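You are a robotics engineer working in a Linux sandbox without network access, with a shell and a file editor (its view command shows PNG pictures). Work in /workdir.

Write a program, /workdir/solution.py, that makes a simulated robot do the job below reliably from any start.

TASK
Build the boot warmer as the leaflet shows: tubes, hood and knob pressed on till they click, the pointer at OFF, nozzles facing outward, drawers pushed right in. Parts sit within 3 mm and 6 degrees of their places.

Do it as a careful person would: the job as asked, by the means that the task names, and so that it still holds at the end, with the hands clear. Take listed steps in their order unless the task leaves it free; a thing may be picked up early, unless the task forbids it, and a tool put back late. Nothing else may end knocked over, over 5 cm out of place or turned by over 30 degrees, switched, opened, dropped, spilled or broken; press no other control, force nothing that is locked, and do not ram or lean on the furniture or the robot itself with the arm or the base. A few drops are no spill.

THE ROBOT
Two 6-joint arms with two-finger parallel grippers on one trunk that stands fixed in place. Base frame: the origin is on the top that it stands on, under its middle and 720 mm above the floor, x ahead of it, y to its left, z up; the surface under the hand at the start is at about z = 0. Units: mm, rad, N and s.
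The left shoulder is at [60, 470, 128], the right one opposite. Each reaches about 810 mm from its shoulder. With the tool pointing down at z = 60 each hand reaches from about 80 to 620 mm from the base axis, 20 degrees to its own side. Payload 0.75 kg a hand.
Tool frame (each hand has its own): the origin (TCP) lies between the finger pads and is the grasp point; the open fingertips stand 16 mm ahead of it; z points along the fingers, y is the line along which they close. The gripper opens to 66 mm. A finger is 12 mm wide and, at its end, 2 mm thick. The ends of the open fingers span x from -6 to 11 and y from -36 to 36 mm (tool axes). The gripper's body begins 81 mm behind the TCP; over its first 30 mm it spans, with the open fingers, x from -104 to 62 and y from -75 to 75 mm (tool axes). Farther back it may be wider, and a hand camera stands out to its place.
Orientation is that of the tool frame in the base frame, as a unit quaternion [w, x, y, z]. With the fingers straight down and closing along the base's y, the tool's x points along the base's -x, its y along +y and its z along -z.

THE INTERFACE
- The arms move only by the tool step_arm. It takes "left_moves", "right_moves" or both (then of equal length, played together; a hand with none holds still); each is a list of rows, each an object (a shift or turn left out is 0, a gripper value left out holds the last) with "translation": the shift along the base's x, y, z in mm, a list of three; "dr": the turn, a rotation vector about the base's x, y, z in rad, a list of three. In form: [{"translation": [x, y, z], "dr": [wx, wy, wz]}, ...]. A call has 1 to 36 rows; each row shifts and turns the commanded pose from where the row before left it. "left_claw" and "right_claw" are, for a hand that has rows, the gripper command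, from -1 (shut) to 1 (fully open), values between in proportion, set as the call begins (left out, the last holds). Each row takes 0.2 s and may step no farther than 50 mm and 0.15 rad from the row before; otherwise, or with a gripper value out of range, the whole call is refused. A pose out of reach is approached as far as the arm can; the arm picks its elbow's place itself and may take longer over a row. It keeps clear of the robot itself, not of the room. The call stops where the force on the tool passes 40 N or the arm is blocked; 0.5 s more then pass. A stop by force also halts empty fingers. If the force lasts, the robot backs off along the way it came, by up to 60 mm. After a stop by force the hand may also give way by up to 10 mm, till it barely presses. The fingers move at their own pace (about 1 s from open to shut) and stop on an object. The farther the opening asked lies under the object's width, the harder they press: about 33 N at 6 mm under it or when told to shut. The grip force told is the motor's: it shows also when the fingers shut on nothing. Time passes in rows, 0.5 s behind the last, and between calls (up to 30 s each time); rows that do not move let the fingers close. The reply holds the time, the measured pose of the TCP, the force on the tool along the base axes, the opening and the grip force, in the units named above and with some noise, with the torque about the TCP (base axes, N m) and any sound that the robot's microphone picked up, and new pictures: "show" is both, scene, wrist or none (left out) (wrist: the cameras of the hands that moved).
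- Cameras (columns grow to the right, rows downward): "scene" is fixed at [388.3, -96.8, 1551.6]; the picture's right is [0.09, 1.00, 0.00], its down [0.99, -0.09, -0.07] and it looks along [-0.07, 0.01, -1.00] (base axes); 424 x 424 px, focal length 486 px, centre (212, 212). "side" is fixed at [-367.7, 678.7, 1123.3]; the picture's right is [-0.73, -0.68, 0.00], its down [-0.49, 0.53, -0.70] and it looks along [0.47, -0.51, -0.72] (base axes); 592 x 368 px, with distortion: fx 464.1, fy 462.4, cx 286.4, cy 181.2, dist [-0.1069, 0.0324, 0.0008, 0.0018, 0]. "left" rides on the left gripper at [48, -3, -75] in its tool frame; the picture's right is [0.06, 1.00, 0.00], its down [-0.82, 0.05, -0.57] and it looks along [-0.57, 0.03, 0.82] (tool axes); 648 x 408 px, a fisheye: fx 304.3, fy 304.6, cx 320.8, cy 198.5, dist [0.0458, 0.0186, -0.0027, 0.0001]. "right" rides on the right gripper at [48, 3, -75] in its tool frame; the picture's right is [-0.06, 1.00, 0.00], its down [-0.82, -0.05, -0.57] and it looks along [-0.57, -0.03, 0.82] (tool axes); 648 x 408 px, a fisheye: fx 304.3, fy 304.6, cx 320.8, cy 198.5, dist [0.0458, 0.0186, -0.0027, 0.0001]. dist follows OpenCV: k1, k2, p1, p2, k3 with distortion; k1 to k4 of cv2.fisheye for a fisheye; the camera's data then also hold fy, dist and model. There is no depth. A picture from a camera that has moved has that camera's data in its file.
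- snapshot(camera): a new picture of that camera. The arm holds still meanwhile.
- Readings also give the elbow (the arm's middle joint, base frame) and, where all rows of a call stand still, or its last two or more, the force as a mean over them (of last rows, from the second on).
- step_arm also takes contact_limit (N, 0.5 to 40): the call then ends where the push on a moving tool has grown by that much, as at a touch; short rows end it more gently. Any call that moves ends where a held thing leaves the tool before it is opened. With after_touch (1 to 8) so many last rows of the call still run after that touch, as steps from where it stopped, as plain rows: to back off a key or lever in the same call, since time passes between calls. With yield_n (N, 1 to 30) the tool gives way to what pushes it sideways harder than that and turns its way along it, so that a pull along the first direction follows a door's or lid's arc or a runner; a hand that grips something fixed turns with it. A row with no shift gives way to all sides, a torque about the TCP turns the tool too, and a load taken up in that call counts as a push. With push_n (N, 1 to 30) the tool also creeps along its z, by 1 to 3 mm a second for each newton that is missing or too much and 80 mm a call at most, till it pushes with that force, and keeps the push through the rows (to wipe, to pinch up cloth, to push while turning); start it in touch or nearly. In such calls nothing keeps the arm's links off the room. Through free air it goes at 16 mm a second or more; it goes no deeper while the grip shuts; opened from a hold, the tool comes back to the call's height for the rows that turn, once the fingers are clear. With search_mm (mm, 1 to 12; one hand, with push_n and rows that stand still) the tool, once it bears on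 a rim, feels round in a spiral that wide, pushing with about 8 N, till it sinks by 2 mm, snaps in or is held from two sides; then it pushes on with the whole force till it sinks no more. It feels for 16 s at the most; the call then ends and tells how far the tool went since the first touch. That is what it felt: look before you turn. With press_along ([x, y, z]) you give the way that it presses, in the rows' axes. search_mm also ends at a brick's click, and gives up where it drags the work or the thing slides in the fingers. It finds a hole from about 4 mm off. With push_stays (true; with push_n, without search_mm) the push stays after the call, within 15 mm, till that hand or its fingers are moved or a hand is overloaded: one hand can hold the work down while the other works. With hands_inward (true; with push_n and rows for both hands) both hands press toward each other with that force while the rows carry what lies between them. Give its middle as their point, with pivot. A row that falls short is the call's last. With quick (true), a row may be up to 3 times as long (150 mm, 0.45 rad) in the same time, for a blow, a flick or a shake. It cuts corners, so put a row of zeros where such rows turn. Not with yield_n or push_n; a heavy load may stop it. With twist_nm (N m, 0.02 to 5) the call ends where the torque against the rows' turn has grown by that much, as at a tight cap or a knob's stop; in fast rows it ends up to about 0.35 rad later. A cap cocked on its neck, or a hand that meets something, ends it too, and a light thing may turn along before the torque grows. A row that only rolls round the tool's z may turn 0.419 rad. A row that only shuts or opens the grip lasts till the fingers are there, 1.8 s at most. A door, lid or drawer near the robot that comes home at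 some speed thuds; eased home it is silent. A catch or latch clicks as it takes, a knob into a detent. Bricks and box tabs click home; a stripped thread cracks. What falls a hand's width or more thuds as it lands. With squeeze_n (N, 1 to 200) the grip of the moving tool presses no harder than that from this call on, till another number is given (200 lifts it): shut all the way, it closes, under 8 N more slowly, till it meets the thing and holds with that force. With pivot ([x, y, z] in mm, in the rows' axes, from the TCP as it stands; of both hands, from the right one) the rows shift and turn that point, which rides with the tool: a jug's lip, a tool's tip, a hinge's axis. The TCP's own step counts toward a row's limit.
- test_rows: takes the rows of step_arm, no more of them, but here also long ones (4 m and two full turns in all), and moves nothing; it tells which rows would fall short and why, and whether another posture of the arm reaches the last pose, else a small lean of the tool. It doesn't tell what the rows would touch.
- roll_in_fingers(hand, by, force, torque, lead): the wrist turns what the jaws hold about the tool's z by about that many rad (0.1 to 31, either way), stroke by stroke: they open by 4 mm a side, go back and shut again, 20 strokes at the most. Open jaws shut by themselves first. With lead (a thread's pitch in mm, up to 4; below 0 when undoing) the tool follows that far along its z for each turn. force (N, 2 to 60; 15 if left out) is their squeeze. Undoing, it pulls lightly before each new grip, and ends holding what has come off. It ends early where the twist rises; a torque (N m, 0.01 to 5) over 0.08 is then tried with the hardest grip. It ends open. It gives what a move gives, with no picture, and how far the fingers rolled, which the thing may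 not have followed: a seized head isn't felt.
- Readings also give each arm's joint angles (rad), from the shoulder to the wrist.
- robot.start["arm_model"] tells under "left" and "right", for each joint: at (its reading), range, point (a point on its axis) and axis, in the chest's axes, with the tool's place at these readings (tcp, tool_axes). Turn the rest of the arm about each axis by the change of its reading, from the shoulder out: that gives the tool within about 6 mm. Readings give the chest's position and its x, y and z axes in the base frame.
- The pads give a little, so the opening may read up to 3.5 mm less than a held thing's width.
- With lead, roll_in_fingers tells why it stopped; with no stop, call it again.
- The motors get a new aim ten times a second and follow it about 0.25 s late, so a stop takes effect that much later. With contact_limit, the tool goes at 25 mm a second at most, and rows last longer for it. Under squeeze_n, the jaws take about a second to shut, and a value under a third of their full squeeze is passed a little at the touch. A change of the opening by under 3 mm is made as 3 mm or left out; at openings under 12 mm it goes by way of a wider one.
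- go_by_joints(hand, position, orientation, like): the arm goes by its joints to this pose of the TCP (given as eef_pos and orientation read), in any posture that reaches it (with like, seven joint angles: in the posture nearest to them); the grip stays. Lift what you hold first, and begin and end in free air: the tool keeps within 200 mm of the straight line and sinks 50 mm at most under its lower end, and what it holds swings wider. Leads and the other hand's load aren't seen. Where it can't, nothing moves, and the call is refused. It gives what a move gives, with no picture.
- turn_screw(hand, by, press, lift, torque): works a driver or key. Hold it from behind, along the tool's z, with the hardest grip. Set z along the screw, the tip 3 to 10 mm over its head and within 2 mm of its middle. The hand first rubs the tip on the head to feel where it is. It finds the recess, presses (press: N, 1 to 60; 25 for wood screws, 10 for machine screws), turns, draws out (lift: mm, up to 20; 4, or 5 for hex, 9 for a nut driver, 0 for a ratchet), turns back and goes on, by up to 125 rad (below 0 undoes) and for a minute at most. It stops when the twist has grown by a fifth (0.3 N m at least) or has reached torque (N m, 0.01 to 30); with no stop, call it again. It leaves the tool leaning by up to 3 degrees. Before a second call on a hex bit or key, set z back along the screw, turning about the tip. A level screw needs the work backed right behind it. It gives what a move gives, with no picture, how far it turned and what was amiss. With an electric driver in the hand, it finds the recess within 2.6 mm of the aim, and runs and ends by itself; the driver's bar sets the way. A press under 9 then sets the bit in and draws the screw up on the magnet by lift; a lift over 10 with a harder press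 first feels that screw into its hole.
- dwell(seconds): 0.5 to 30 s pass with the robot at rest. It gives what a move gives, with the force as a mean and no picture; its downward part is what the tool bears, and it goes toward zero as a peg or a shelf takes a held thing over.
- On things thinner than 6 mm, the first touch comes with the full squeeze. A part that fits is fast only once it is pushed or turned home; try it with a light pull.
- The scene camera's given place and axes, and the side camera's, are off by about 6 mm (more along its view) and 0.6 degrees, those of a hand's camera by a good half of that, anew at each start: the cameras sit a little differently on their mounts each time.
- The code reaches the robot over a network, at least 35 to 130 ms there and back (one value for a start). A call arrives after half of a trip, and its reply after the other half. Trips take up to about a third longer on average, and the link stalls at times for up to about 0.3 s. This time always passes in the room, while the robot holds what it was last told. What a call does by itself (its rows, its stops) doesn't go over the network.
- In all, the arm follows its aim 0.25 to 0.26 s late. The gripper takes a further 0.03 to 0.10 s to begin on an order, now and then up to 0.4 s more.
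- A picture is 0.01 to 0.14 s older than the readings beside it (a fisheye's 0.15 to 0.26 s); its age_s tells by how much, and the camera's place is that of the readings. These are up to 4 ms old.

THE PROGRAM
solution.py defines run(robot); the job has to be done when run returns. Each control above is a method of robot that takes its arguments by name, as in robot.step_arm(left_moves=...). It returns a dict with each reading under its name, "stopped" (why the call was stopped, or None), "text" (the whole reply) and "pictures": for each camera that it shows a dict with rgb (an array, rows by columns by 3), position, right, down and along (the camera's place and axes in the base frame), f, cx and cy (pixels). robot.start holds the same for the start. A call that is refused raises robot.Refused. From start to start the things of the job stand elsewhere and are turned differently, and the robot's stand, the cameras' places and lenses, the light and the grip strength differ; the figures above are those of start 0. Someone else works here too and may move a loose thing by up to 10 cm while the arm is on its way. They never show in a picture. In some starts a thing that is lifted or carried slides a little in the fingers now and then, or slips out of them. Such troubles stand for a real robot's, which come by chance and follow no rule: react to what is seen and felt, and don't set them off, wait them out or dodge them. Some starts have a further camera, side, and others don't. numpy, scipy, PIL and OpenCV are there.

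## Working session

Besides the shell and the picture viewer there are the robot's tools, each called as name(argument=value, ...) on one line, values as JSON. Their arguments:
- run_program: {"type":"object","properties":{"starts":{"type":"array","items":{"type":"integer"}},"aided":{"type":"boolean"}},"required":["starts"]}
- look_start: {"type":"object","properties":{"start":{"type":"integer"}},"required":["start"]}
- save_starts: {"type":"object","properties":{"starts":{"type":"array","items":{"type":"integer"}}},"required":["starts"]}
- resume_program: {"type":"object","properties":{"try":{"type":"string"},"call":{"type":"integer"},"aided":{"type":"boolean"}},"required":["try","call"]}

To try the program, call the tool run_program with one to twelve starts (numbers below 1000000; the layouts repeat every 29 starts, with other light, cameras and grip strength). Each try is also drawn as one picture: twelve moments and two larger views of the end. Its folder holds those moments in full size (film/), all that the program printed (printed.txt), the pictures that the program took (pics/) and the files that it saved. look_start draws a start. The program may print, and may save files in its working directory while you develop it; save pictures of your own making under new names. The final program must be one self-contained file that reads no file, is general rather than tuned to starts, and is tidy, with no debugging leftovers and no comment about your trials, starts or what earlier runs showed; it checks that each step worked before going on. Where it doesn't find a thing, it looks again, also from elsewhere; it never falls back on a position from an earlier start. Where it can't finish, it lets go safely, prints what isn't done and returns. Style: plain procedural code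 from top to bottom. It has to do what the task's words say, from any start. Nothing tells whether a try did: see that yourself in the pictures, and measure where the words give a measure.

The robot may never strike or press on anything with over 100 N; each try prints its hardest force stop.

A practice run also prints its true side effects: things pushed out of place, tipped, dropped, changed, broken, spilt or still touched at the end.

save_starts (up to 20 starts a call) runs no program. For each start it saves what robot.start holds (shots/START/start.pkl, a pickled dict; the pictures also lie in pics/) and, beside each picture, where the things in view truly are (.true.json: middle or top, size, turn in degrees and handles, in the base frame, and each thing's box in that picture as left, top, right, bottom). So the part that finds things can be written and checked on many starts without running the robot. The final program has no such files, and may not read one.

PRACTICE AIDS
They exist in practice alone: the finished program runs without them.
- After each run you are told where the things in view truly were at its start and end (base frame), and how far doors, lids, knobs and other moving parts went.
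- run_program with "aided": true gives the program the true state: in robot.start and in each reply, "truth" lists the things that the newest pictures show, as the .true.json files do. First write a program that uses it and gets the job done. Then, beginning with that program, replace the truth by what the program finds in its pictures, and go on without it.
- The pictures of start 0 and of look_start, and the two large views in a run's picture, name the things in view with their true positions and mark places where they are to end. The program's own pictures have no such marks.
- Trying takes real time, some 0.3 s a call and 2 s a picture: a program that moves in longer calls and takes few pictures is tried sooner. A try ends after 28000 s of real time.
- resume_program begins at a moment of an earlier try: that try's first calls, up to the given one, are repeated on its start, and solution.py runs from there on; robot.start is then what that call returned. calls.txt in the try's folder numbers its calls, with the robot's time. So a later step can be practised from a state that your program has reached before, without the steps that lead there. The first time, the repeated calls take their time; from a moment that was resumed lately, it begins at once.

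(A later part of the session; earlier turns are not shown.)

```bash
cd /workdir; cat src/20_mesh.py src/30_vision.py src/35_hand.py src/40_things.py
```

```text
# ---------------------------------------------------------------- shapes

def circle(radius, z, at=(0, 0), n=24):
    a = np.arange(n) * 2 * np.pi / n
    radius = radius * (1 + 3.3 / n ** 2)
    return np.column_stack([at[0] + radius * np.cos(a), at[1] + radius * np.sin(a), np.full(n, float(z))])


def rectangle(half_x, half_y, z, at=(0, 0), corner=0):
    points = []
    for k, (i, j) in enumerate([(1, 1), (-1, 1), (-1, -1), (1, -1)]):
        for a in (k + np.linspace(0, 1, 5 if corner else 1)) * np.pi / 2:
            points.append([at[0] + i * (half_x - corner) + corner * np.cos(a),
                           at[1] + j * (half_y - corner) + corner * np.sin(a), z])
    return np.array(points, float)


def loft(rings, paints, T=np.eye(4)):
    """A skin over anticlockwise rings, closed at both ends; paints is one name, or one for each band and cap."""
    ends = [np.tile(ring.mean(0), (len(ring), 1)) for ring in (rings[0], rings[-1])]
    rings = apply(T, np.array([ends[0], *rings, ends[1]]))
    return rings, [paints] * (len(rings) - 1) if isinstance(paints, str) else paints


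def lathe(profile, paints, at=(0, 0), n=24):
    return loft([circle(radius, z, at, n) for radius, z in profile], paints)


def block(low, high, paint):
    half, at = (np.array(high) - low) / 2, (np.array(high) + low) / 2
    return loft([rectangle(half[0], half[1], z, at) for z in (low[2], high[2])], paint)


def patch(rings, paints, T=np.eye(4)):
    """A flat print on a surface: its outlines from the outside in, and the paints around and within them."""
    middle = rings[0].mean(0)
    rim = middle + (rings[0] - middle) * 1.01
    return apply(T, np.array([rim, *rings, np.tile(middle, (len(rim), 1))])), paints


def shape(*skins):
    """Joins skins into faces with normals and paints, and the edges between the faces."""
    quads, paints, ends, sides = [], [], [], []
    for rings, names in skins:
        n, first = rings.shape[1], len(quads)
        for k, name in enumerate(names):
            for i in range(n):
                j, face = (i + 1) % n, first + k * n + i
                quads.append([rings[k, i], rings[k, j], rings[k + 1, j], rings[k + 1, i]])
                paints.append(name)
                ends.append([rings[k, j], rings[k + 1, j]])
                sides.append([face, first + k * n + j])
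                if k:
                    ends.append([rings[k, i], rings[k, j]])
                    sides.append([face, face - n])
    quads, paints, sides = np.array(quads), np.array(paints), np.array(sides)
    normals = unit(np.cross(quads[:, 2] - quads[:, 0], quads[:, 3] - quads[:, 1]))
    sharp = (normals[sides[:, 0]] * normals[sides[:, 1]]).sum(1) < 0.75
    return Record(skins=skins, quads=quads, normals=normals, middles=quads.mean(1), paints=paints, ends=np.array(ends),
                  sides=sides, sharp=sharp, printed=paints[sides[:, 0]] != paints[sides[:, 1]])


def scatter(model, spacing):
    """Points about spacing apart on a shape's faces, and the face of each."""
    points, faces = [], []
    for face, (a, b, c, d) in enumerate(model.quads):
        counts = [int(max(norm(b - a), norm(c - d)) * 2 / spacing) + 2, int(max(norm(d - a), norm(c - b)) * 2 / spacing) + 2]
        u, v = grid(*[np.linspace(0, 1, count) for count in counts]).T[..., None]
        points.append((a * (1 - u) + b * u) * (1 - v) + (d * (1 - u) + c * u) * v)
        faces += [face] * len(u)
    points = np.vstack(points)
    keep = np.unique(np.round(points / spacing), axis=0, return_index=True)[1]
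    return points[keep], np.array(faces)[keep]


def hidden(model, eye, points, margin=1.0):
    """Which points the shape covers as seen from eye; all in the shape's frame."""
    height = ((model.middles - eye) * model.normals).sum(1)
    front = height < -1e-6
    corners, lines = model.quads[front] - eye, points - eye
    walls = np.cross(corners, np.roll(corners, -1, 1)).transpose(1, 2, 0)
    through = (lines @ walls[0] <= 1e-6) & (lines @ walls[1] <= 1e-6)
    through &= (lines @ walls[2] <= 1e-6) & (lines @ walls[3] <= 1e-6)
    i, j = np.nonzero(through)
    share = height[front][j] / np.minimum((lines[i] * model.normals[front][j]).sum(1), -1e-9)
    covered = np.zeros(len(points), bool)
    covered[i[(1 - share) * norm(lines[i]) > margin]] = True
    return covered


# ---------------------------------------------------------------- pictures

BRIGHTNESS = {"black": 0, "dark": 1, "orange": 2, "red": 2, "blue": 2, "ring": 3, "wood": 3, "grey": 4, "white": 5}


def project(lens, points):
    """Pixels of points that are given in the camera's frame."""
    out = np.hypot(points[..., 0], points[..., 1]) + 1e-9
    if lens.get("model") == "fisheye":
        a, k = np.arctan2(out, points[..., 2]), [float(k) for k in lens["dist"]]
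        b = a * a
        scale = a * (1 + b * (k[0] + b * (k[1] + b * (k[2] + b * k[3])))) / out
    else:
        scale = 1 / np.maximum(points[..., 2], 1e-3)
    return np.stack([lens["cx"] + lens["f"] * scale * points[..., 0],
                     lens["cy"] + lens.get("fy", lens["f"]) * scale * points[..., 1]], -1)


def rays(lens, pixels):
    """Directions, in a hand camera's frame, in which it sees these pixels."""
    x, y = (pixels[..., 0] - lens["cx"]) / lens["f"], (pixels[..., 1] - lens["cy"]) / lens["fy"]
    out, a = np.hypot(x, y) + 1e-12, np.linspace(0, 1.6, 800)
    a = np.interp(out, a * np.polyval([*lens["dist"][::-1], 1], a * a), a)
    return np.stack([np.sin(a) * x / out, np.sin(a) * y / out, np.cos(a)], -1)


def sample(image, pixels):
    flat = pixels.reshape(-1, 2).astype(np.float32)
    padded = np.vstack([flat, np.zeros((1000 - len(flat) % 1000, 2), np.float32)]).reshape(-1, 1000, 2)
    values = cv2.remap(image, padded, None, cv2.INTER_LINEAR, borderMode=cv2.BORDER_REPLICATE)
    return values.reshape(-1, *image.shape[2:])[:len(flat)].reshape(pixels.shape[:-1] + image.shape[2:])


def ramp(value, low, high):
    return np.clip((value - low) / (high - low), 0, 1)


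def given_camera(picture):
    return frame(picture["position"], np.array(picture["along"]), np.array(picture["down"]))


def in_picture(view, pixels, margin=3):
    rows, columns = view.colour.shape[:2]
    x, y = pixels[..., 0], pixels[..., 1]
    inside = (x > margin) & (y > margin) & (x < columns - 1 - margin) & (y < rows - 1 - margin)
    return inside & (np.hypot(x - view.lens["cx"], y - view.lens["cy"]) < 350)


def make_view(picture, camera):
    """A picture scaled to its white, with its lens and the camera's pose."""
    rgb = picture["rgb"].astype(np.float32)
    few = rgb[::4, ::4].reshape(-1, 3) + 1
    plain = few[(few.max(1) < 1.32 * few.min(1)) & (few.max(1) < 250) & (few.mean(1) > 0.7 * np.percentile(few.mean(1), 90))]
    cast = np.median(plain / plain.mean(1, keepdims=True), 0) if len(plain) > 200 else np.ones(3)
    colour = (rgb / cast / np.clip(np.percentile(few.max(1), 90), 110, 235)).astype(np.float32)
    lens = {key: picture[key] for key in ("f", "fy", "cx", "cy", "dist", "model") if key in picture}
    return Record(colour=colour, lens=lens, camera=camera, covers=[])


def paint_match(paint, colours):
    """How well colours match a paint, from 0 to 1."""
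    red, green, blue = np.moveaxis(colours, -1, 0) + 0.02
    top, low = np.maximum(np.maximum(red, green), blue), np.minimum(np.minimum(red, green), blue)
    if paint in ("orange", "red"):
        warm = ramp(green / red, 0.72, 0.6) * ramp(blue / red, 0.62, 0.5) * ramp(red, 0.12, 0.2)
        return warm * ramp((green - blue) / (np.abs(red - blue) + 1e-3), *((0.08, 0.16) if paint == "orange" else (0.18, 0.1)))
    if paint == "blue":
        return ramp(blue - 1.2 * red, 0.02, 0.09)
    if paint == "wood":
        return ramp(blue / red, 0.9, 0.82) * ramp(green / red, 0.62, 0.72) * ramp(top, 0.15, 0.25)
    if paint == "grey":
        return ramp(top, 0.2, 0.35) * ramp(low / top, 0.68, 0.8)
    if paint == "white":
        return ramp(top, 0.3, 0.45) * ramp(low / top, 0.62, 0.76)
    return ramp(0.8 * top - low, 0.08, 0) * ramp(top, *{"dark": (0.56, 0.4), "black": (0.7, 0.45), "ring": (0.15, 0.25)}[paint])


def outline(model, T, view, spacing, covers=()):
    """Points along the edges of a shape at pose T that show in the view, spacing pixels apart."""
    to_camera = invert(view.camera) @ T
    eye = invert(to_camera)[:3, 3]
    front = (((eye - model.middles) * model.normals).sum(1) > 0)[model.sides]
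    rim = front[:, 0] != front[:, 1]
    edges = np.flatnonzero(rim | (model.sharp | model.printed) & front[:, 0])
    a, b = unit(model.ends[edges, 0] - eye), unit(model.ends[edges, 1] - eye)
    run = np.r_[0, np.cumsum(norm(a - b))] * view.lens["f"]
    at = np.interp(np.arange(spacing / 2, run[-1], spacing), run, np.arange(len(run)))
    edges, share = edges[np.minimum(at.astype(int), len(edges) - 1)], at % 1
    along = model.ends[edges, 1] - model.ends[edges, 0]
    points = model.ends[edges, 0] + share[:, None] * along
    rim, sides = rim[edges], model.sides[edges]
    inner, outer = np.where(front[edges, :1], sides, sides[:, ::-1]).T
    away = np.where(rim[:, None], model.normals[inner] + model.normals[outer], points - model.middles[inner])
    along = unit(np.where((rim & ~model.sharp[edges])[:, None], np.cross(away, points - eye), along))
    across = unit(np.cross(along, points - eye))
    across *= np.sign((across * away).sum(1))[:, None]
    pixels = project(view.lens, apply(to_camera, points))
    tangent = unit(project(view.lens, apply(to_camera, points + 0.1 * along)) - pixels)
    normal = tangent[:, ::-1] * [1, -1]
    normal *= np.sign(((project(view.lens, apply(to_camera, points + 0.1 * across)) - pixels) * normal).sum(1))[:, None]
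    shown = in_picture(view, pixels) & (apply(to_camera, points)[:, 2] > 10)
    shown &= rim | (np.abs(model.normals[inner] * unit(points - eye)).sum(1) > 0.1)
    beside = across * (norm(points - eye) / view.lens["f"])[:, None]
    shown[shown] = ~hidden(model, eye, (points + 0.3 * beside * rim[:, None])[shown], 1.5)
    for cover, place in [*view.covers, *covers]:
        to_cover = invert(place) @ T
        probes = apply(to_cover, np.vstack([(points + 3 * beside)[shown], (points - 3 * beside)[shown]]))
        shown[shown] = ~hidden(cover, apply(to_cover, eye), probes, 2.5).reshape(2, -1).any(0)
    found = dict(points=points, pixels=pixels, normal=normal, tangent=tangent, rim=rim, edges=edges, share=share,
                 inner=model.paints[inner], outer=np.where(rim, "", model.paints[outer]))
    return Record(**{key: value[shown] for key, value in found.items()})


def find_edges(view, line, reach):
    """For each outline point: how far out along its normal the matching edge lies, and how clear that edge is."""
    steps = np.arange(-reach - 2.5, reach + 2.6, 0.5)
    pixels = line.pixels[:, None] + steps[:, None] * line.normal[:, None]
    colour = sum(sample(view.colour, pixels + side * line.tangent[:, None]) for side in (-1, 0, 1)) / 3
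    soft, colour = cv2.blur(colour, (3, 1)), colour ** 1.5
    change = colour[:, 6:-2] - colour[:, 2:-6] + 2 * (colour[:, 5:-3] - colour[:, 3:-5])
    strength = norm(change) / 3.5
    level = np.maximum(colour[:, 8:], colour[:, :-8]).max(2) + 0.08
    score = strength / (strength + 0.12 * level)
    for inner, outer in set(zip(line.inner, line.outer)):
        rows = (line.inner == inner) & (line.outer == outer)
        match = paint_match(inner, soft[rows])
        score[rows] *= 0.15 + 0.85 * match[:, :-8]
        if not outer:
            score[rows] *= 1 - (0.2 if inner in ("white", "grey", "wood") else 0.5) * match[:, 8:]
            if inner == "dark":
                score[rows] *= np.where(change[rows].sum(2) > 0, 1, 0.3)
        elif outer == inner:
            score[rows] *= 0.7 * match[:, 8:]
        else:
            score[rows] *= change[rows].sum(2) * (BRIGHTNESS[outer] - BRIGHTNESS[inner]) > 0
    steps = steps[5:-5]
    low, middle, high = strength[:, :-2], strength[:, 1:-1], strength[:, 2:]
    score = score[:, 1:-1] * (middle >= low) * (middle > high) * in_picture(view, pixels[:, 5:-5], 1)
    best = np.arange(len(score)), (score * np.exp(-0.4 * (steps / reach) ** 2)).argmax(1)
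    fine = 0.25 * (low[best] - high[best]) / np.minimum(low[best] - 2 * middle[best] + high[best], -1e-9)
    return steps[best[1]] + np.clip(fine, -0.25, 0.25), ramp(score[best], 0.1, 0.5)


def fit(model, T, views, spread, reaches=(6, 4, 2.5, 1.5), pivot=None, covers=(), spacing=3):
    """Moves a shape from pose T onto the edges in the views.

    spread tells how far it may turn about and shift along the axes of pivot, which is T unless given.
    The result holds the pose, the share of the edges that were met, how firmly they hold the pose, and the gain:
    the length of edges met beyond chance, by which poses can be compared.
    """
    pivot = T if pivot is None else pivot
    local, moved, prior = invert(pivot) @ T, np.zeros(6), np.diag(1 / np.square(spread))
    firmness, quality, rims = np.zeros((6, 6)), np.zeros(0), np.zeros(0, bool)
    for reach in reaches:
        rows = []
        for view in views:
            line = outline(model, pivot @ twist(moved) @ local, view, spacing, covers)
            if not len(line.points):
                continue
            offset, clear = find_edges(view, line, reach)
            edge = line.pixels + offset[:, None] * line.normal
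            camera = invert(pivot) @ view.camera
            ray = rays(view.lens, edge)
            plane = unit(np.cross(ray, rays(view.lens, edge + line.tangent))) @ camera[:3, :3].T
            plane *= view.lens["f"] / norm(apply(twist(moved) @ local, line.points) - camera[:3, 3])[:, None]
            rows.append((apply(local, line.points), plane, plane @ camera[:3, 3], clear, line.outer != line.inner))
        if not rows:
            break
        points, planes, heights, weights, rims = map(np.concatenate, zip(*rows))
        for scale in np.array([0.7, 0.4, 0.25, 0.2]) * reach + 0.2:
            turned = points @ rot(moved[:3]).T
            miss = ((turned + moved[3:]) * planes).sum(1) - heights
            slopes = np.hstack([np.cross(turned, planes), planes])
            weighted = slopes.T * (weights / (1 + (miss / scale) ** 2) ** 2 * spacing / 3)
            firmness = weighted @ slopes
            step = -np.linalg.solve(firmness + prior, weighted @ miss + prior @ moved)
            moved = np.r_[rotvec(rot(step[:3]) @ rot(moved[:3])), moved[3:] + step[3:]]
        quality = weights * np.exp(-0.5 * (miss / 0.8) ** 2)
    return Record(T=pivot @ twist(moved) @ local, met=quality[rims].sum() / max(rims.sum(), 1), length=rims.sum() * spacing,
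                  gain=(quality - np.where(rims, 0.25, 0.12)).sum() * spacing, firmness=firmness, moved=moved)


# ---------------------------------------------------------------- the hand

def finger_shape(side, sections):
    """A shut finger, from sections that give z, the span along x and the span along y."""
    return shape(loft([rectangle((x1 - x0) / 2, (y1 - y0) / 2, z, ((x0 + x1) / 2, side * (y0 + y1) / 2))
                       for z, x0, x1, y0, y1 in sections], "dark"))


def body_shape():
    """The hand behind its fingers: rail, camera, camera block and wrist."""
    boxes = [([-12, -75, -100], [38, 75, -74]), ([38, -12, -96], [63, 12, -71]), ([-112, -22, -131], [-68, 22, -89]),
             ([-68, -20, -130], [-12, 20, -100]), ([-42, -25, -130], [22, 25, -100])]
    return shape(*[block(low, high, "dark") for low, high in boxes])


def finger_points(side):
    near, far = scatter(FINGERS[side], 3)[0], scatter(FINGERS[side], 8)[0]
    return np.vstack([near[near[:, 2] > -14], far[far[:, 2] <= -14]])


FINGER = [(-76, -15, 32, 7, 25.6), (-54, -26, 33, 6.2, 25.6), (-47, -24, 31.5, 5.8, 25.6), (-38, -20.5, 21, 5.2, 24.5),
          (-26.2, -16.2, 16.75, 4.06, 20.66), (15.05, -1.25, 8.75, -0.1, 1.6)]
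PINCH = np.array([3.0, 0, 6])
FINGERS = {side: finger_shape(side, FINGER) for side in (1, -1)}
BODY_POINTS, BODY_CORNERS = scatter(body_shape(), 11)[0], np.unique(body_shape().quads.reshape(-1, 3), axis=0)
FINGER_POINTS = np.vstack([finger_points(1), finger_points(-1)])
FOREARM_POINTS, WRIST_POINTS = np.outer(np.arange(0, 301, 30), Z), np.outer([0, 25, 50], Z)


def hand_points(opening):
    return FINGER_POINTS + np.outer(np.where(np.arange(len(FINGER_POINTS)) < len(FINGER_POINTS) / 2, 0.5, -0.5) * opening, Y)


# ---------------------------------------------------------------- the things

BOARD_TOP, BASE_TOP, WELL_TOP, HOLDER_TOP, SPIGOT = 9.0, 79.0, 83.0, 27.0, 16.0
SOCKETS = grid([43, -43], [95, -95])
SLOTS = [3.0, 41.0]
SPINDLE = np.array([-46.0, 0])
NOZZLE_HOLDERS = grid([78], [215, 295, -215, -295])
TUBE_HOLDERS = grid([105, 30], [385, -385])
SPINS = about(2, np.arange(24) * 15 * DEG)


def board_skins():
    skins = [block([-145, -420, 0], [145, 420, BOARD_TOP], "wood")]
    for places, outer, inner in ((NOZZLE_HOLDERS, 18.1, 13.15), (TUBE_HOLDERS, 18.8, 13.9)):
        profile = [(outer, BOARD_TOP), (outer, HOLDER_TOP), (inner, HOLDER_TOP), (inner, BOARD_TOP + 0.5)]
        skins += [lathe(profile, "wood", at, 16) for at in places]
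    return skins


def base_skins():
    return [loft([rectangle(80, 130, z, corner=15) for z in (BOARD_TOP, BASE_TOP - 0.4)], "dark"),
            lathe([(3, BASE_TOP), (3, 89)], "dark", SPINDLE, 8), block([-14, -25.5, BASE_TOP], [58, 25.5, WELL_TOP], "dark"),
            *[patch([circle(radius, BASE_TOP, at) for radius in (19.5, 14)], ["dark", "ring", "black"]) for at in SOCKETS]]


def tube_shape(length):
    profile = [(11.55, -SPIGOT), (13.15, -13.5), (13.15, 0), (18.8, 0), (18.8, 5), (15.5, 5), (15.5, length),
               (13.05, length), (13.05, length - 30)]
    return shape(lathe(profile, ["dark"] * 8 + ["black"] * 2))


def bend(t):
    """The pose and the radii of a section through a nozzle's bend, from t = 0 at the collar to t = 1 at the outlet."""
    knots = np.array([[0, 0, 13.4], [0, 0, 35.05], [20.4, 0, 43.5], [45.35, 0, 48.05]])
    radii = np.array([[15.77, 15.77, 0], [14.51, 13.85, 0], [14.84, 14.41, 0], [11.54, 11.95, 0]])
    blend = np.array([(1 - t) ** 3, 3 * t * (1 - t) ** 2, 3 * t * t * (1 - t), t ** 3])
    heading = np.array([(1 - t) ** 2, 2 * t * (1 - t), t * t]) @ np.diff(knots, axis=0)
    return frame(blend @ knots, heading, Y), blend @ radii


def nozzle_shape():
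    """A spigot and a collar along z, and a bend that opens toward x."""
    rings = [circle(*step) for step in [(10.8, -15.85), (12.65, -13), (12.65, 0), (16.35, 0), (16.35, 13.4)]]
    rings += [apply(T, circle(1, 0) * radii) for T, radii in map(bend, np.linspace(0, 1, 11))]
    rings.append(0.85 * rings[-1] + 0.15 * rings[-1].mean(0))
    return shape(loft(rings, ["orange"] * len(rings) + ["black"]))


def drawer_shape():
    """A tray with its front plate and handle toward x."""
    tray = [rectangle(34.7 - wall, 28.7 - wall, z, (-13.35, 0)) for wall, z in [(0, 0.75), (0, 17.8), (3.2, 17.8), (3.2, 4.3)]]
    return shape(loft(tray, "blue"), block([21.35, -32.6, 0.1], [25.05, 32.6, 25.2], "blue"),
                 block([24.6, -6.65, 1.45], [48.7, 6.65, 24.9], "blue"))


def hood_shape():
    shell = [rectangle(28.6 - wall, 38.9 - wall, z) for wall, z in [(2.5, 28), (2.5, 0), (0, 0), (0, 31.1)]]
    vents = [patch([rectangle(19.8, 1.97, 31.15, (0, 7.87 * (k - 3.5)))], ["grey", "black"]) for k in range(8)]
    return shape(loft(shell, "grey"), *vents)


def knob_shape():
    """The pointer lies along x."""
    return shape(lathe([(14.73, 0), (14.73, 15.9), (12.73, 17.9)], "red"),
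                 patch([rectangle(6.84, 1.46, 17.95, (7.28, 0))], ["red", "white"]))


def cartridge_shape():
    faces = [frame([0, 10.05 * side, 23.75], side * Y, Z) for side in (1, -1)]
    return shape(loft([rectangle(21, 8, 0), rectangle(23, 10, 2), rectangle(23, 10, 44)], "white"),
                 *[patch([rectangle(18.5, 14.3, 0)], ["white", "black"], face) for face in faces])


def grips(point, across, width, leans, cost=0.0, turns=SPINS[:1], depth=9):
    """Tool poses that pinch a point of a part this far behind the fingertips, from above it or leaning by so many degrees."""
    found = []
    for turn in turns:
        for lean in leans:
            for side in (1, -1):
                T = turn @ frame(point, rot(across * lean * DEG) @ -Z, side * across) @ pose([-3, 0, depth - 15])
                x, _, z = invert(T)[:3, 3] - [48, 0, -75]
                out_of_sight = ramp(np.arctan2(x, z), -0.12, 0.05)
                found.append(Record(T=T, width=width, cost=cost + (angle(T[:3, 2], -Z) / (90 * DEG)) ** 2 + 2 * out_of_sight))
    return found


def make_kind(name, model, paint, alike, stands, lies, holds, slips=()):
    """Describes a kind of part.

    alike lists the turns that leave it the same, and slips the moves that leave it nearly so. stands are the directions
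    that point up when it is put down safely, lies those that can point up otherwise, and holds the ways to grip it.
    """
    points, faces = scatter(model, 3)
    corners, tree = model.quads.reshape(-1, 3), cKDTree(scatter(model, 1.5)[0])
    holds = [hold for hold in holds if all(
        tree.query(apply(hold.T, group), distance_upper_bound=room)[0].min() > room
        for group, room in ((hand_points(hold.width + 5.5), 1.6), (BODY_POINTS, 12)))]
    return Record(name=name, model=model, paint=paint, alike=alike, slips=slips, stands=unit(np.array(stands)),
                  rests=unit(np.array([*stands, *lies])), points=points, normals=model.normals[faces], few=scatter(model, 7)[0],
                  hull=corners[ConvexHull(corners).vertices], middle=(corners.min(0) + corners.max(0)) / 2,
                  grips=np.array([hold.T for hold in holds]), widths=np.array([hold.width for hold in holds]),
                  costs=np.array([hold.cost for hold in holds]))


def tube_kind(name, length):
    holds = [hold for z in np.arange(length - 12, 25, -13)
             for hold in grips(z * Z, Y, 31, [0, 15, 30, 45, 55, 65, 75, 90], z / 200)]
    holds += [hold for z in np.arange(length - 15, 25, -20) for hold in grips(z * Z, Y, 31, [65, 78, 90], z / 200 + 0.8, depth=4.5)]
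    return make_kind(name, tube_shape(length), "dark", SPINS, [X + 3.3 / length * Z], [Z], holds)


def nozzle_grips():
    holds = grips(np.array([2.0, 0, 24]), Y, 29.5, [-30, -15, 0, 15, 30])
    for depth, extra in ((9, 0), (4.5, 0.8)):
        holds += grips(10.5 * Z, Y, 32.7, [30, 45, 60, 75, 90, 105], 0.3 + extra, SPINS, depth)
        for t, cost in ((0.2, 0.2), (0.45, 0.4), (0.7, 0.9)):
            T, radii = bend(t)
            holds += grips(np.zeros(3), Y, radii.sum(), [30, 45, 60, 75, 90, 110, 130], cost + extra, T @ SPINS[::2], depth)
    return holds


def seat(kind, place, yaw, out, price=0.0):
    """A part's place on the base, which it leaves by the shift out; of two seats, the one with the lower price comes first."""
    return Record(kind=kind, T=pose(place, yaw * DEG * Z), out=out, price=price, clicks=kind in (HOOD, KNOB, *TUBES), part=None)


def leaflet_steps():
    """The seats that each step of the leaflet fills."""
    return [[seat(DRAWER, [0, 108.65 * side, 17.2], 90 * side, 69.5 * side * Y) for side in (1, -1)],
            [seat(CARTRIDGE, [x, 0, 59], 90, 24 * Z) for x in SLOTS],
            [seat(HOOD, [22, 0, BASE_TOP], 90, 24 * Z)],
            [seat(KNOB, [*SPINDLE, 79.5], 90, 10 * Z)],
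            [seat(LONG_TUBE, [*at, BASE_TOP], 0, SPIGOT * Z) for at in SOCKETS[:2]],
            [seat(SHORT_TUBE, [*at, BASE_TOP], 0, SPIGOT * Z) for at in SOCKETS[2:]],
            [seat(NOZZLE, [x, y, BASE_TOP + (140 if x > 0 else 80)], 90 * np.sign(y), SPIGOT * Z, 0.4 * (x > 0)) for x, y in SOCKETS]]


BOARD, BASE, FIXTURE = shape(*board_skins()), shape(*base_skins()), shape(*board_skins(), *base_skins())
FIXTURE_POINTS = scatter(FIXTURE, 12)[0]
EVERY_WAY = np.arange(-165, 181, 15)
LONG_TUBE, SHORT_TUBE = TUBES = tube_kind("long tube", 140), tube_kind("short tube", 80)
NOZZLE = make_kind("nozzle", nozzle_shape(), "orange", SPINS[:1], [[x, y * side, z] for x, y, z in ((-0.1, 1, 0), (0.6, 0.68, -0.41)) for side in (1, -1)],
                   [Z, 0.5 * Z - 0.87 * X],
                   nozzle_grips(), [pose(48 * X, turn * Y) @ pose(-48 * X) for turn in (0.15, -0.15)])
DRAWER = make_kind("drawer", drawer_shape(), "blue", SPINS[:1], [Z], [-Z], grips(np.array([38.0, 0, 14]), Y, 13.3, EVERY_WAY))
HOOD = make_kind("hood", hood_shape(), "grey", SPINS[::12], [Z, Y], [-Z, X],
                 [hold for y in (0, 14, -14) for hold in grips(np.array([0, y, 20.0]), X, 57.2, EVERY_WAY, abs(y) / 30)],
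                 [pose(7.87 * Y), pose(-7.87 * Y)])
KNOB = make_kind("knob", knob_shape(), "red", SPINS[:1], [Z], [-Z, X],
                 grips(12.5 * Z, Y, 29.5, [0, 15, 30], 0, SPINS) + grips(12.5 * Z, Y, 29.5, [0, 15, 30, 45], 0.3, SPINS, 6))
CARTRIDGE = make_kind("cartridge", cartridge_shape(), "white", SPINS[::12], [Z, Y], [X, -Z],
                      grips(36 * Z, Y, 20, EVERY_WAY) + grips(36 * Z, X, 46, EVERY_WAY, 0.3)
                      + [hold for z in (37, 23, 10) for side in (1, -1)
                         for hold in grips([0, -4 * side, z], X, 46, side * EVERY_WAY[12:20], 0.4 + (37 - z) / 30)], [pose(44 * Z, np.pi * Y)])
KINDS = [(NOZZLE, 4), (DRAWER, 2), (KNOB, 1), (LONG_TUBE, 2), (SHORT_TUBE, 2), (HOOD, 1), (CARTRIDGE, 2)]
```

```bash
cd /workdir; cat src/60_calibrate.py src/65_find.py
```

```text
# ---------------------------------------------------------------- looking

def park(work, arm):
    rest = rest_posture(arm, np.clip(arm.q[5], -1.5, 1.5))
    if np.abs(arm.q - rest)[:3].max() > 0.15:
        travel(work, arm, rest)


def pose_view(arm, view):
    """Works out from the joints' readings where the camera and the fingers were when the picture was taken."""
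    view.tool = tool_pose(arm, view.q)
    view.camera = view.tool @ arm.mount
    view.covers = [(FINGERS[side], view.tool @ pose(side * view.opening / 2 * Y)) for side in (1, -1)]
    return view


def look(arm, reply):
    view = make_view(reply["pictures"][arm.hand], None)
    view.q, view.opening = arm.q, arm.opening
    return pose_view(arm, view)


def viewpoints(work, arm, spots, count, distances):
    """Postures from which the hand's camera sees the spots from many sides, in the order in which to visit them."""
    dice, n = work.dice, 2500
    tilts = about(2, dice.uniform(-np.pi, np.pi, n)) @ about(1, np.pi - dice.uniform(0, 0.95, n))
    cameras = tilts @ about(2, dice.uniform(-np.pi, np.pi, n)) @ about(0, -0.2)
    cameras[:, :3, 3] = spots[dice.integers(len(spots), size=n)] - tilts[:, :3, 2] * dice.uniform(*distances, (n, 1))
    tools = cameras @ invert(arm.mount)
    qs = solve(arm, tools)
    qs = qs[(strain(qs) < 0.4) & (tools[:, 2, 2] < -0.45) & (tools[:, 2, 3] > max(work.unseen_height, 80) + 30)][:250]
    fixed, loose, _ = gaps(work, arm, qs, arm.opening, part_cloud(work))
    qs = qs[np.minimum(fixed, loose.min(1)) > 25]
    cameras = tool_pose(arm, qs) @ arm.mount
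    lines = spots - cameras[:, None, :3, 3]
    column, row = np.moveaxis(project(arm.lens, lines @ cameras[:, :3, :3]) - [arm.lens["cx"], arm.lens["cy"]], -1, 0)
    seen = (np.abs(column) < 270) & (row > -170) & (row < np.where(np.abs(column) < 70, 100, 20))
    worth = seen * ramp(norm(lines), 1.5 * distances[1], 0.8 * distances[1])
    lines, chosen, fresh = unit(lines), [], np.ones(len(qs))
    for _ in range(min(count, len(qs))):
        best = (worth.sum(1) * (0.4 + fresh) * (fresh > 0)).argmax()
        worth *= 1 - seen[best] * (0.45 + 0.5 * ramp(norm(lines - lines[best]), 0.7, 0.15))
        fresh = np.minimum(fresh, norm(qs - qs[best]) / 2)
        chosen.append(qs[best])
    ordered = [arm.q]
    while chosen:
        ordered.append(chosen.pop(norm(np.array(chosen) - ordered[-1]).argmin()))
    return ordered[1:]


def tour(work, arm, spots, count, distances=(250, 380)):
    """Takes pictures of the spots from up to count places, and yields them one by one."""
    park(work, work.arms[OTHER[arm.hand]])
    for q in viewpoints(work, arm, spots, count, distances):
        try:
            yield look(arm, travel(work, arm, q, picture=True))
        except NoWay:
            continue


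# ---------------------------------------------------------------- finding the board and calibrating the arms

def landmarks():
    """Pairs of points on the base and the board; the first of each pair looks bluer and brighter than the second."""
    def rim(half_x, half_y, z, n):
        corners = rectangle(half_x, half_y, z)
        return np.concatenate([np.linspace(a, b, n + 2)[1:-1] for a, b in zip(corners, np.roll(corners, 1, 0))])

    pairs = [[circle(radius, BASE_TOP, at, 8) for radius in (16.7, other)] for at in SOCKETS for other in (9, 24)]
    pairs += [[rim(80 + side, 130 + side, BASE_TOP, 6) for side in (width, -width)] for width in (4, 11)]
    pairs += [[rim(145 + side, 420 + side, BOARD_TOP, 8) for side in (width, -width)] for width in (5, 14)]
    return np.concatenate(pairs, 1)


def match_landmarks(view, pivot, turns, shifts):
    """Tries the board turned about pivot and shifted along its axes; gives the pose that matches best, and how well."""
    image = np.log(cv2.GaussianBlur(view.colour[..., 2], (0, 0), 1.2) + 0.05)
    points, best = apply(invert(pivot), landmarks().reshape(-1, 3)).astype(np.float32), np.eye(4)
    for scale in (1, 0.35, 0.15):
        axes = [np.arange(-reach, reach + 1e-6, step) * scale for reach, step in (*turns, *shifts)]
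        tries = grid(*[axis if scale == 1 else axis[np.sort(np.argsort(np.abs(axis))[:7])] for axis in axes])
        moves = about(0, tries[:, 0]) @ about(1, tries[:, 1]) @ about(2, tries[:, 2])
        moves[:, :3, 3] = tries[:, 3:]
        moves, scores = best @ moves, []
        for some in np.array_split((invert(view.camera) @ pivot @ moves).astype(np.float32), len(moves) // 500 + 1):
            bright, dim = np.split(sample(image, project(view.lens, apply(some, points))), 2, 1)
            scores.append(np.clip(bright - dim, -0.15, 0.4).mean(1))
        best = moves[np.concatenate(scores).argmax()]
    return pivot @ best @ invert(pivot), np.concatenate(scores).max()


def find_board(robot):
    """The board's pose in the robot's frame, roughly, from the fixed cameras."""
    for camera in ("scene", "side" if "side" in robot.start["pictures"] else "scene", "scene"):
        picture = robot.snapshot(camera=camera)["pictures"][camera]
        view = make_view(picture, invert(pose(350 * X)) @ given_camera(picture))
        T, match = match_landmarks(view, np.eye(4), [(0, 1), (0, 1), (0.45, 0.03)], [(200, 8), (240, 8), (0, 1)])
        if match > 0.14:
            return pose(350 * X) @ T
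    raise Trouble("the work board is not to be seen")


def sight_fixture(view, roughly):
    """Measures from the board and the base where the camera was; roughly tells that it is known only to some degrees."""
    T = np.eye(4)
    if roughly:
        T = match_landmarks(view, view.camera, [(0.21, 0.015), (0.21, 0.015), (0.16, 0.04)], [(0, 1), (0, 1), (30, 15)])[0]
    found = fit(FIXTURE, T, [view], [0.03] * 3 + [20] * 3, (8, 6, 4, 2.5, 1.5), pivot=view.camera, spacing=5)
    doubt = 9 * invert(found.firmness + 1e-6 * np.eye(6)) + np.diag(np.square([0.002] * 3 + [0.5] * 3))
    return Record(q=view.q, camera=invert(found.T) @ view.camera, met=found.met, weight=np.linalg.cholesky(invert(doubt)).T)


def adjust(arm, sightings):
    """Finds the joints' offsets, the camera's seat and the arm's stand that explain the sightings best."""
    spread = np.r_[[0.02] * 3, [0.06] * 3, [0.007] * 3, [3] * 3, 0.01, 0.01, 0.025, 25, 25, 10]
    qs = np.array([sighting.q for sighting in sightings])

    def misses(x):
        x = x * spread
        arm.offsets, arm.mount, arm.stand = x[:6], arm.given_mount @ twist(x[6:12]), arm.given_stand @ twist(x[12:])
        cameras = invert(tool_pose(arm, qs) @ arm.mount)
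        return np.array([s.weight @ untwist(camera @ s.camera) for s, camera in zip(sightings, cameras)])

    x, trust = np.zeros(18), np.ones(len(sightings))
    for scale in (100, 30, 10, 5, 4, 3, 3):
        miss = misses(x)
        slopes = np.array([((misses(x + 0.01 * d) - miss) * trust[:, None]).ravel() for d in np.eye(18)]) * 100
        x -= np.linalg.solve(slopes @ slopes.T + np.eye(18), slopes @ (miss * trust[:, None]).ravel() + x)
        trust = 1 / np.sqrt(1 + (norm(misses(x)) / scale) ** 2)
    return norm(misses(x))


def bench_spots(work, low, high):
    """Points of a grid on the free part of the bench."""
    spots = grid(np.arange(low[0], high[0], 30), np.arange(low[1], high[1], 30), [20.0])
    return spots[(room_gap(work, spots) > 0) & (np.abs(spots[:, 1]) < BENCH_END) & (support_gap(work, spots) > -10)]


def calibrate(work, arm):
    """Looks at the base and then all over the arm's half of the bench; returns the pictures."""
    sightings, views = [], []
    for attempt in range(3):
        for view in tour(work, arm, grid([-60, 0, 60], [-110, 0, 110], [BASE_TOP]), 6, (230, 330)):
            sighting = max(sight_fixture(view, True), sight_fixture(view, False), key=lambda sighting: sighting.met)
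            views.append(view)
            if sighting.met > 0.4:
                sightings.append(sighting)
                misses = adjust(arm, sightings)
        if len(sightings) >= 4 and (misses < 6).sum() >= 4:
            break
    else:
        raise Trouble(f"the {arm.hand} arm could not be calibrated")
    for view in tour(work, arm, bench_spots(work, *HALVES[arm.hand]), 10):
        sighting = sight_fixture(view, False)
        views.append(view)
        if sighting.met > 0.4:
            sightings.append(sighting)
            adjust(arm, sightings)
    return [pose_view(arm, view) for view in views]


def set_up(work):
    """Parks the arms and finds where they stand, seen from the board."""
    robot = work.robot
    for hand in SIDE:
        picture = robot.start["pictures"][hand]
        mount = invert(read_tool(robot.start, hand)) @ given_camera(picture)
        work.arms[hand] = Record(hand=hand, offsets=np.zeros(6), mount=mount, given_mount=mount, lead=np.zeros(6), held=None,
                                 lens=make_view(picture, None).lens)
    take_readings(work, robot.start)
    for arm in work.arms.values():
        rest = rest_posture(arm, 0)
        steer(work, arm, [np.r_[arm.q[0], rest[1:]], rest], opening=66)
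    to_board = invert(find_board(robot))
    work.mast = to_board[:3, 3]
    for arm in work.arms.values():
        arm.stand = arm.given_stand = to_board @ shoulder_of(arm.hand)


# ---------------------------------------------------------------- finding the parts

CELL, CLEAR_FIT, PALE = 4.0, 0.53, ("white", "grey")


def uncovered(view, covers):
    """A mask of the pixels that neither the fingers nor these shapes cover."""
    mask = cv2.circle(np.zeros(view.colour.shape[:2], np.uint8), (int(view.lens["cx"]), int(view.lens["cy"])), 350, 1, -1)
    for model, T in [*view.covers, *covers]:
        quads = apply(invert(view.camera) @ T, model.quads)
        quads = quads[quads[..., 2].min(1) > 0]
        rims = np.linspace(quads, np.roll(quads, -1, 1), 4, endpoint=False, axis=2).reshape(-1, 16, 3)
        for rim in np.round(project(view.lens, rims)).astype(np.int32):
            cv2.fillConvexPoly(mask, rim, 0)
    return cv2.erode(mask, np.ones((7, 7)), borderValue=0)


def cue(paint, view):
    """Where a picture speaks for a part of this paint.

    Pale parts stand out from the table only by their edges; for them, the phase holds twice the heading of a level edge.
    """
    soft = cv2.GaussianBlur(view.colour, (0, 0), 0.8)
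    match = paint_match(paint, soft)
    if paint not in PALE:
        return np.dstack([match, 0 * match])
    light = np.log(soft[..., 2] + 0.15)
    tangents = np.dstack([cv2.Sobel(light, -1, 0, 1), -cv2.Sobel(light, -1, 1, 0)])
    strength = ramp(norm(tangents), 0.08, 0.45) * cv2.dilate(match, np.ones((5, 5)))
    at, field = strength > 0, np.zeros(strength.shape, np.complex64)
    pixels = np.argwhere(at)[:, ::-1]
    planes = np.cross(rays(view.lens, pixels), rays(view.lens, pixels + unit(tangents[at]))) @ view.camera[:3, :3].T
    field[at] = -strength[at] * np.exp(2j * np.arctan2(planes[:, 1], planes[:, 0]))
    return cv2.GaussianBlur(np.dstack([field.real, field.imag]), (0, 0), 1.5)


def gather_votes(paint, views, covers, low, high):
    """For each cell of a box, the mean cue of the views that see it."""
    axes = [np.arange(a, b, CELL, dtype=np.float32) for a, b in zip(low, high)]
    cells, total = grid(*axes), 0
    for view in views:
        lines = apply(invert(view.camera).astype(np.float32), cells)
        layers = (np.dstack([cue(paint, view), np.ones(view.colour.shape[:2])]) * uncovered(view, covers)[..., None]).astype(np.float32)
        total = total + sample(layers, project(view.lens, lines)) * ramp(norm(lines), 650, 300)[:, None]
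    return ((total[:, 0] + 1j * total[:, 1]) / (total[:, 2] + 0.5)).astype(np.complex64).reshape([len(axis) for axis in axes])


def turn_between(kind, a, b):
    """The least angle between two poses of a part, given the turns that leave it the same."""
    traces = np.einsum("ij,kij->k", a[:3, :3], (b @ kind.alike)[:, :3, :3])
    return np.arccos(np.clip((traces.max() - 1) / 2, -1, 1))


def resting(kind, up):
    """The pose of a part that rests on the plane z = 0 with this direction up, and its middle over the origin."""
    T = invert(frame(np.zeros(3), up, Y if abs(up[1]) < 0.9 else X))
    T[:3, 3] = -np.r_[apply(T, kind.middle)[:2], apply(T, kind.hull)[:, 2].min()]
    return T


def stencil(kind, T):
    """Points and weights that sum up the votes for a part at T: its top's edges, or its inside against its surroundings."""
    def some(values):
        return values[np.random.default_rng(0).permutation(len(values))[:60]]

    if kind.paint in PALE:
        ends = apply(T, kind.model.ends[kind.model.sharp | kind.model.printed])
        ends = ends[(ends[..., 2].min(1) > ends[..., 2].max() - 3) & (norm(ends[:, 1] - ends[:, 0]) > 10)]
        marks = some(np.array([[*point, np.arctan2(*(b - a)[1::-1])] for a, b in ends for point in np.linspace(a, b, int(norm(b - a) / 2))]))
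        return marks[:, :3], np.exp(-2j * marks[:, 3]) / len(marks)
    points, normals = apply(T, kind.points), kind.normals @ T[:3, :3].T
    within, around = some((points - 3 * normals)[normals[:, 2] > -0.3]), (points + 7 * normals)[np.abs(normals[:, 2]) < 0.8]
    around = some(around[(cKDTree(points).query(around)[0] > 6) & (around[:, 2] > 0.4 * points[:, 2].max())])
    return np.vstack([within, around]), np.r_[np.full(len(within), 1 / len(within)), np.full(len(around), -0.8 / len(around))]


def could_lie(work, kind, T, slack):
    """Whether a part at T rests on something and stays out of all else, if T may be off by slack."""
    points = apply(T, kind.points)
    support, others = support_gap(work, points), nearest(part_cloud(work), points, 15)[0]
    fixed = np.minimum(support, np.minimum(room_gap(work, points) + 8, BENCH_END - points[:, 1]))
    return (fixed < -slack).mean() < 0.06 and (others < 2.5).mean() < 0.15 and min(support.min(), others.min()) < slack


def guesses(work, kind, votes, low, count):
    """Resting poses of a part that match the votes, in up to count groups of one place each, the best first."""
    places = grid(*[low[k] + CELL * np.arange(votes.shape[k]) for k in (0, 1)], [low[2] + 20.0])
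    free = (room_gap(work, places) > -8) & (support_gap(work, places + 15 * Z) > 0)
    most = np.abs(votes[..., 3:]).max(2)
    promise = (cv2.GaussianBlur(most, (0, 0), 3) - 0.7 * cv2.GaussianBlur(most, (0, 0), 10)).ravel() * free
    likely = np.argsort(-promise)[:3500 if kind.paint in (*PALE, "dark") else 1000]
    places = (places[likely, None] + np.outer([-20, -16, -12, -8, 0, 8], Z)).reshape(-1, 3)
    padded, found = np.pad(votes, 30), []
    strides = np.array(padded.strides) // padded.itemsize
    cells = (np.round((places - low) / CELL).astype(int) + 30) @ strides
    for up in kind.rests:
        rest = resting(kind, up)
        points, weights = stencil(kind, rest)
        for yaw in np.arange(0, 360, 10) * DEG:
            turned = about(2, yaw) @ rest
            if (yaw and turn_between(kind, rest, turned) < 0.15) or (yaw > 3.1 and len(kind.alike) == 2 and abs(up[2]) == 1):
                continue
            offsets = np.round(apply(about(2, yaw), points) / CELL).astype(int) @ strides
            phase = np.exp(-2j * yaw) if kind.paint in PALE else 1
            scores = ((weights * phase).astype(np.complex64) @ padded.take(cells + offsets[:, None])).real
            scores *= 1 - 0.008 * np.maximum(places[:, 2] - low[2] - 12, 0)
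            for _ in range(6):
                best = scores.argmax()
                found.append(Record(score=scores[best], at=places[best], T=pose(places[best]) @ turned))
                scores[norm(places[:, :2] - places[best, :2]) < 25] = 0
    groups = []
    for guess in sorted(found, key=lambda guess: -guess.score):
        near = next((group for group in groups if norm(group[0].at[:2] - guess.at[:2]) < 35), None)
        if not near:
            if len(groups) < count and guess.score > (0.1 if kind.paint in PALE else 0.25) and could_lie(work, kind, guess.T, 9):
                groups.append([guess])
        elif len(near) < (2 if kind in TUBES else 5) and guess.score > 0.7 * near[0].score:
            if all(turn_between(kind, guess.T, other.T) > 0.7 for other in near):
                if kind not in TUBES or abs(guess.T[:3, 2] @ near[0].T[:3, 2]) < 0.8:
                    near.append(guess)
    return groups


def covers_near(work, place, but=None):
    """The base and the parts that may hide something at this place."""
    return [(BASE, work.base)] + [(part.kind.model, part.T) for part in work.parts
                                  if part is not but and norm(part.T[:2, 3] - place[:2]) < 200]


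def aim_pointer(T, views):
    """Turns a knob's pose so that its pointer lies on the white mark, or faces down if there is none to be seen."""
    T = T if T[2, 2] > 0 else T @ pose(17.9 * Z, np.pi * X)
    turns = T @ about(2, np.arange(120) * 3 * DEG)
    points, whiteness = apply(turns, grid(np.arange(3, 13), [-0.7, 0.7], [17.9])), 0
    for view in views:
        colours = sample(view.colour, project(view.lens, apply(invert(view.camera), points)))
        whiteness = whiteness + (colours[..., 1] / (colours[..., 0] + 0.1)).mean(1) * paint_match("red", colours).mean()
    return turns[whiteness.argmax()] if whiteness.max() > 1.15 * np.median(whiteness) else T @ pose(17.9 * Z, np.pi * X)


def slide_tube(kind, T, views, covers, reach, flips=(0,)):
    """Slides a tube along its axis, maybe also end for end, to where its flange and its ends meet edges."""
    shifts, tries = np.outer(np.arange(-reach, reach + 1, 1.5), Z), []
    masks = [uncovered(view, covers) for view in views]
    for flip in flips:
        start, scores = T @ pose(kind.middle, flip * X) @ pose(-kind.middle), np.zeros(len(shifts))
        for view, mask in zip(views, masks):
            line = outline(kind.model, start, Record(**{**vars(view), "covers": []}), 4)
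            if len(line.points):
                pixels = project(view.lens, apply(invert(view.camera) @ start, line.points + shifts[:, None]))
                line = Record(**{key: np.concatenate([value] * len(shifts)) for key, value in vars(line).items()})
                line.pixels = pixels.reshape(-1, 2)
                offset, clear = find_edges(view, line, 1.5)
                scores += ((clear * np.exp(-0.4 * offset ** 2) - 0.3).reshape(len(shifts), -1) * sample(mask, pixels)).sum(1)
        tries.append((scores.max(), start @ pose(shifts[scores.argmax()])))
    return max(tries, key=lambda tried: tried[0])[1]


def likeliest(fits, margin):
    """The first of the fits, unless another gains more by this share of its edges' length."""
    return max(fits, key=lambda found: found.gain + margin * (fits[0].length + 200) * (found is fits[0]))


def fit_part(kind, T, views, covers, spread, reaches):
    """Fits a part to the views, also from the poses that are easily mistaken for the one found."""
    def from_pose(start):
        return fit(kind.model, start, views, spread, reaches, pose(apply(start, kind.middle)), covers)

    found = from_pose(T)
    found = likeliest([found, *[from_pose(found.T @ slip) for slip in kind.slips]], 0.03)
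    found.kind, found.views = kind, len(views)
    return found


def measure(work, kind, T, views, but=None, rough=True, most=6):
    """Fits a part that lies about at T to the views that show it best."""
    middle = apply(T, kind.middle)
    covers = covers_near(work, middle, but)
    shown = [len(outline(kind.model, T, view, 12, covers[:1]).points) for view in views]
    views = [views[k] for k in np.argsort(shown)[::-1][:most] if shown[k] > 0.2 * max(shown)]
    if rough:
        T = fit(kind.model, T, views, [0.15] * 3 + [6] * 3, (10, 7, 5, 3), pose(middle), covers, 6).T
    if kind in TUBES:
        T = slide_tube(kind, T, views, covers, *((36, (0, np.pi)) if rough else (9,)))
    if kind is KNOB and views:
        T = aim_pointer(T, views)
    if most < 6:
        return fit(kind.model, T, views, [0.05] * 3 + [2.5] * 3, (2.5, 1.5), pose(apply(T, kind.middle)), covers, 5)
    return fit_part(kind, T, views, covers, [0.05] * 3 + [2.5] * 3, (4, 2.5, 1.5))


def add_part(work, found):
    """Takes a fitted part into the record, if it is clear enough and has room there."""
    if found.met > 0.36 and found.views > 1 and could_lie(work, found.kind, found.T, 4):
        work.parts.append(Record(kind=found.kind, T=found.T, met=found.met, seat=None))


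def spot_parts(work, kinds, views, corners, floor=0):
    """Adds the parts of these kinds that the views show between two corners of the bench, and are not known yet."""
    low, high = np.column_stack([corners, [floor, floor + 30]])
    for paint in dict.fromkeys(kind.paint for kind in kinds):
        alike = [kind for kind in kinds if kind.paint == paint]
        covers = [(part.kind.model, part.T) for part in work.parts] + [(BASE, work.base)] * (paint == "dark")
        votes, fits = gather_votes(paint, views, covers, low, high + np.ptp(alike[0].hull, axis=0).max() * Z), []
        for kind in alike:
            for group in guesses(work, kind, votes, low, 4):
                best = max((measure(work, kind, guess.T, views, most=4) for guess in group), key=lambda found: found.met)
                if best.met > 0.28:
                    fits.append(measure(work, kind, best.T, views, rough=best.met < 0.55))
        for found in sorted(fits, key=lambda found: (0.3 - found.met) * len(found.kind.points)):
            note("   spot", found.kind.name, "%.2f" % found.met, apply(found.T, found.kind.middle))  #D
            add_part(work, found)


def lacking(work):
    """Forgets the least clear parts of kinds of which too many were found; returns the kinds of which too few were."""
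    for kind, count in KINDS:
        for part in sorted((part for part in work.parts if part.kind is kind), key=lambda part: (not part.seat, -part.met))[count:]:
            work.parts.remove(part)
    return [kind for kind, count in KINDS if sum(part.kind is kind for part in work.parts) < count]


def review(work, corners, count):
    """Looks anew between two corners of the bench: measures the parts there, forgets those that are gone and seeks the lacking."""
    arm = work.arms["left" if corners[:, 1].sum() > 0 else "right"]
    views, doubtful = list(tour(work, arm, bench_spots(work, *corners), count, (210, 320))), []
    for part in [part for part in work.parts if not part.seat and views]:
        middle = apply(part.T, part.kind.middle)[:2]
        if (middle > corners[0]).all() and (middle < corners[1]).all():
            found = measure(work, part.kind, part.T, views, part)
            note("   again", part.kind.name, "%.2f" % found.met, found.length, apply(found.T, found.kind.middle) - apply(part.T, part.kind.middle))  #D
            part.T, part.met = found.T, found.met
            if found.met < CLEAR_FIT:
                work.parts.remove(part)
                doubtful.append(found)
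    if views:
        spot_parts(work, lacking(work), views, corners + [[-40], [40]])
        if (corners[0] < [80, 130]).all() and (corners[1] > [-80, -130]).all():
            spot_parts(work, [kind for kind in lacking(work) if kind not in TUBES], views, [[-100, -150], [100, 150]], BASE_TOP - BOARD_TOP)
    for found in doubtful:
        add_part(work, found)
    return lacking(work)


def around(place, reach):
    return np.clip(place[:2] + [[-reach], [reach]], HALVES["right"][0], HALVES["left"][1])


def search_bench(work, kinds):
    """Reviews the halves of the bench in turn while parts of these kinds are lacking."""
    for corners in HALVES.values():
        if set(kinds) & set(lacking(work)):
            review(work, corners, 12)


def take_stock(work):
    """Calibrates the arms and finds the parts."""
    for arm in work.arms.values():
        spot_parts(work, [kind for kind, _ in KINDS], calibrate(work, arm), HALVES[arm.hand])
    work.unseen_height = -100
    lacking(work)
    for part in [part for part in work.parts if part.met < CLEAR_FIT]:
        review(work, around(apply(part.T, part.kind.middle), 90), 5)
    search_bench(work, lacking(work))
```

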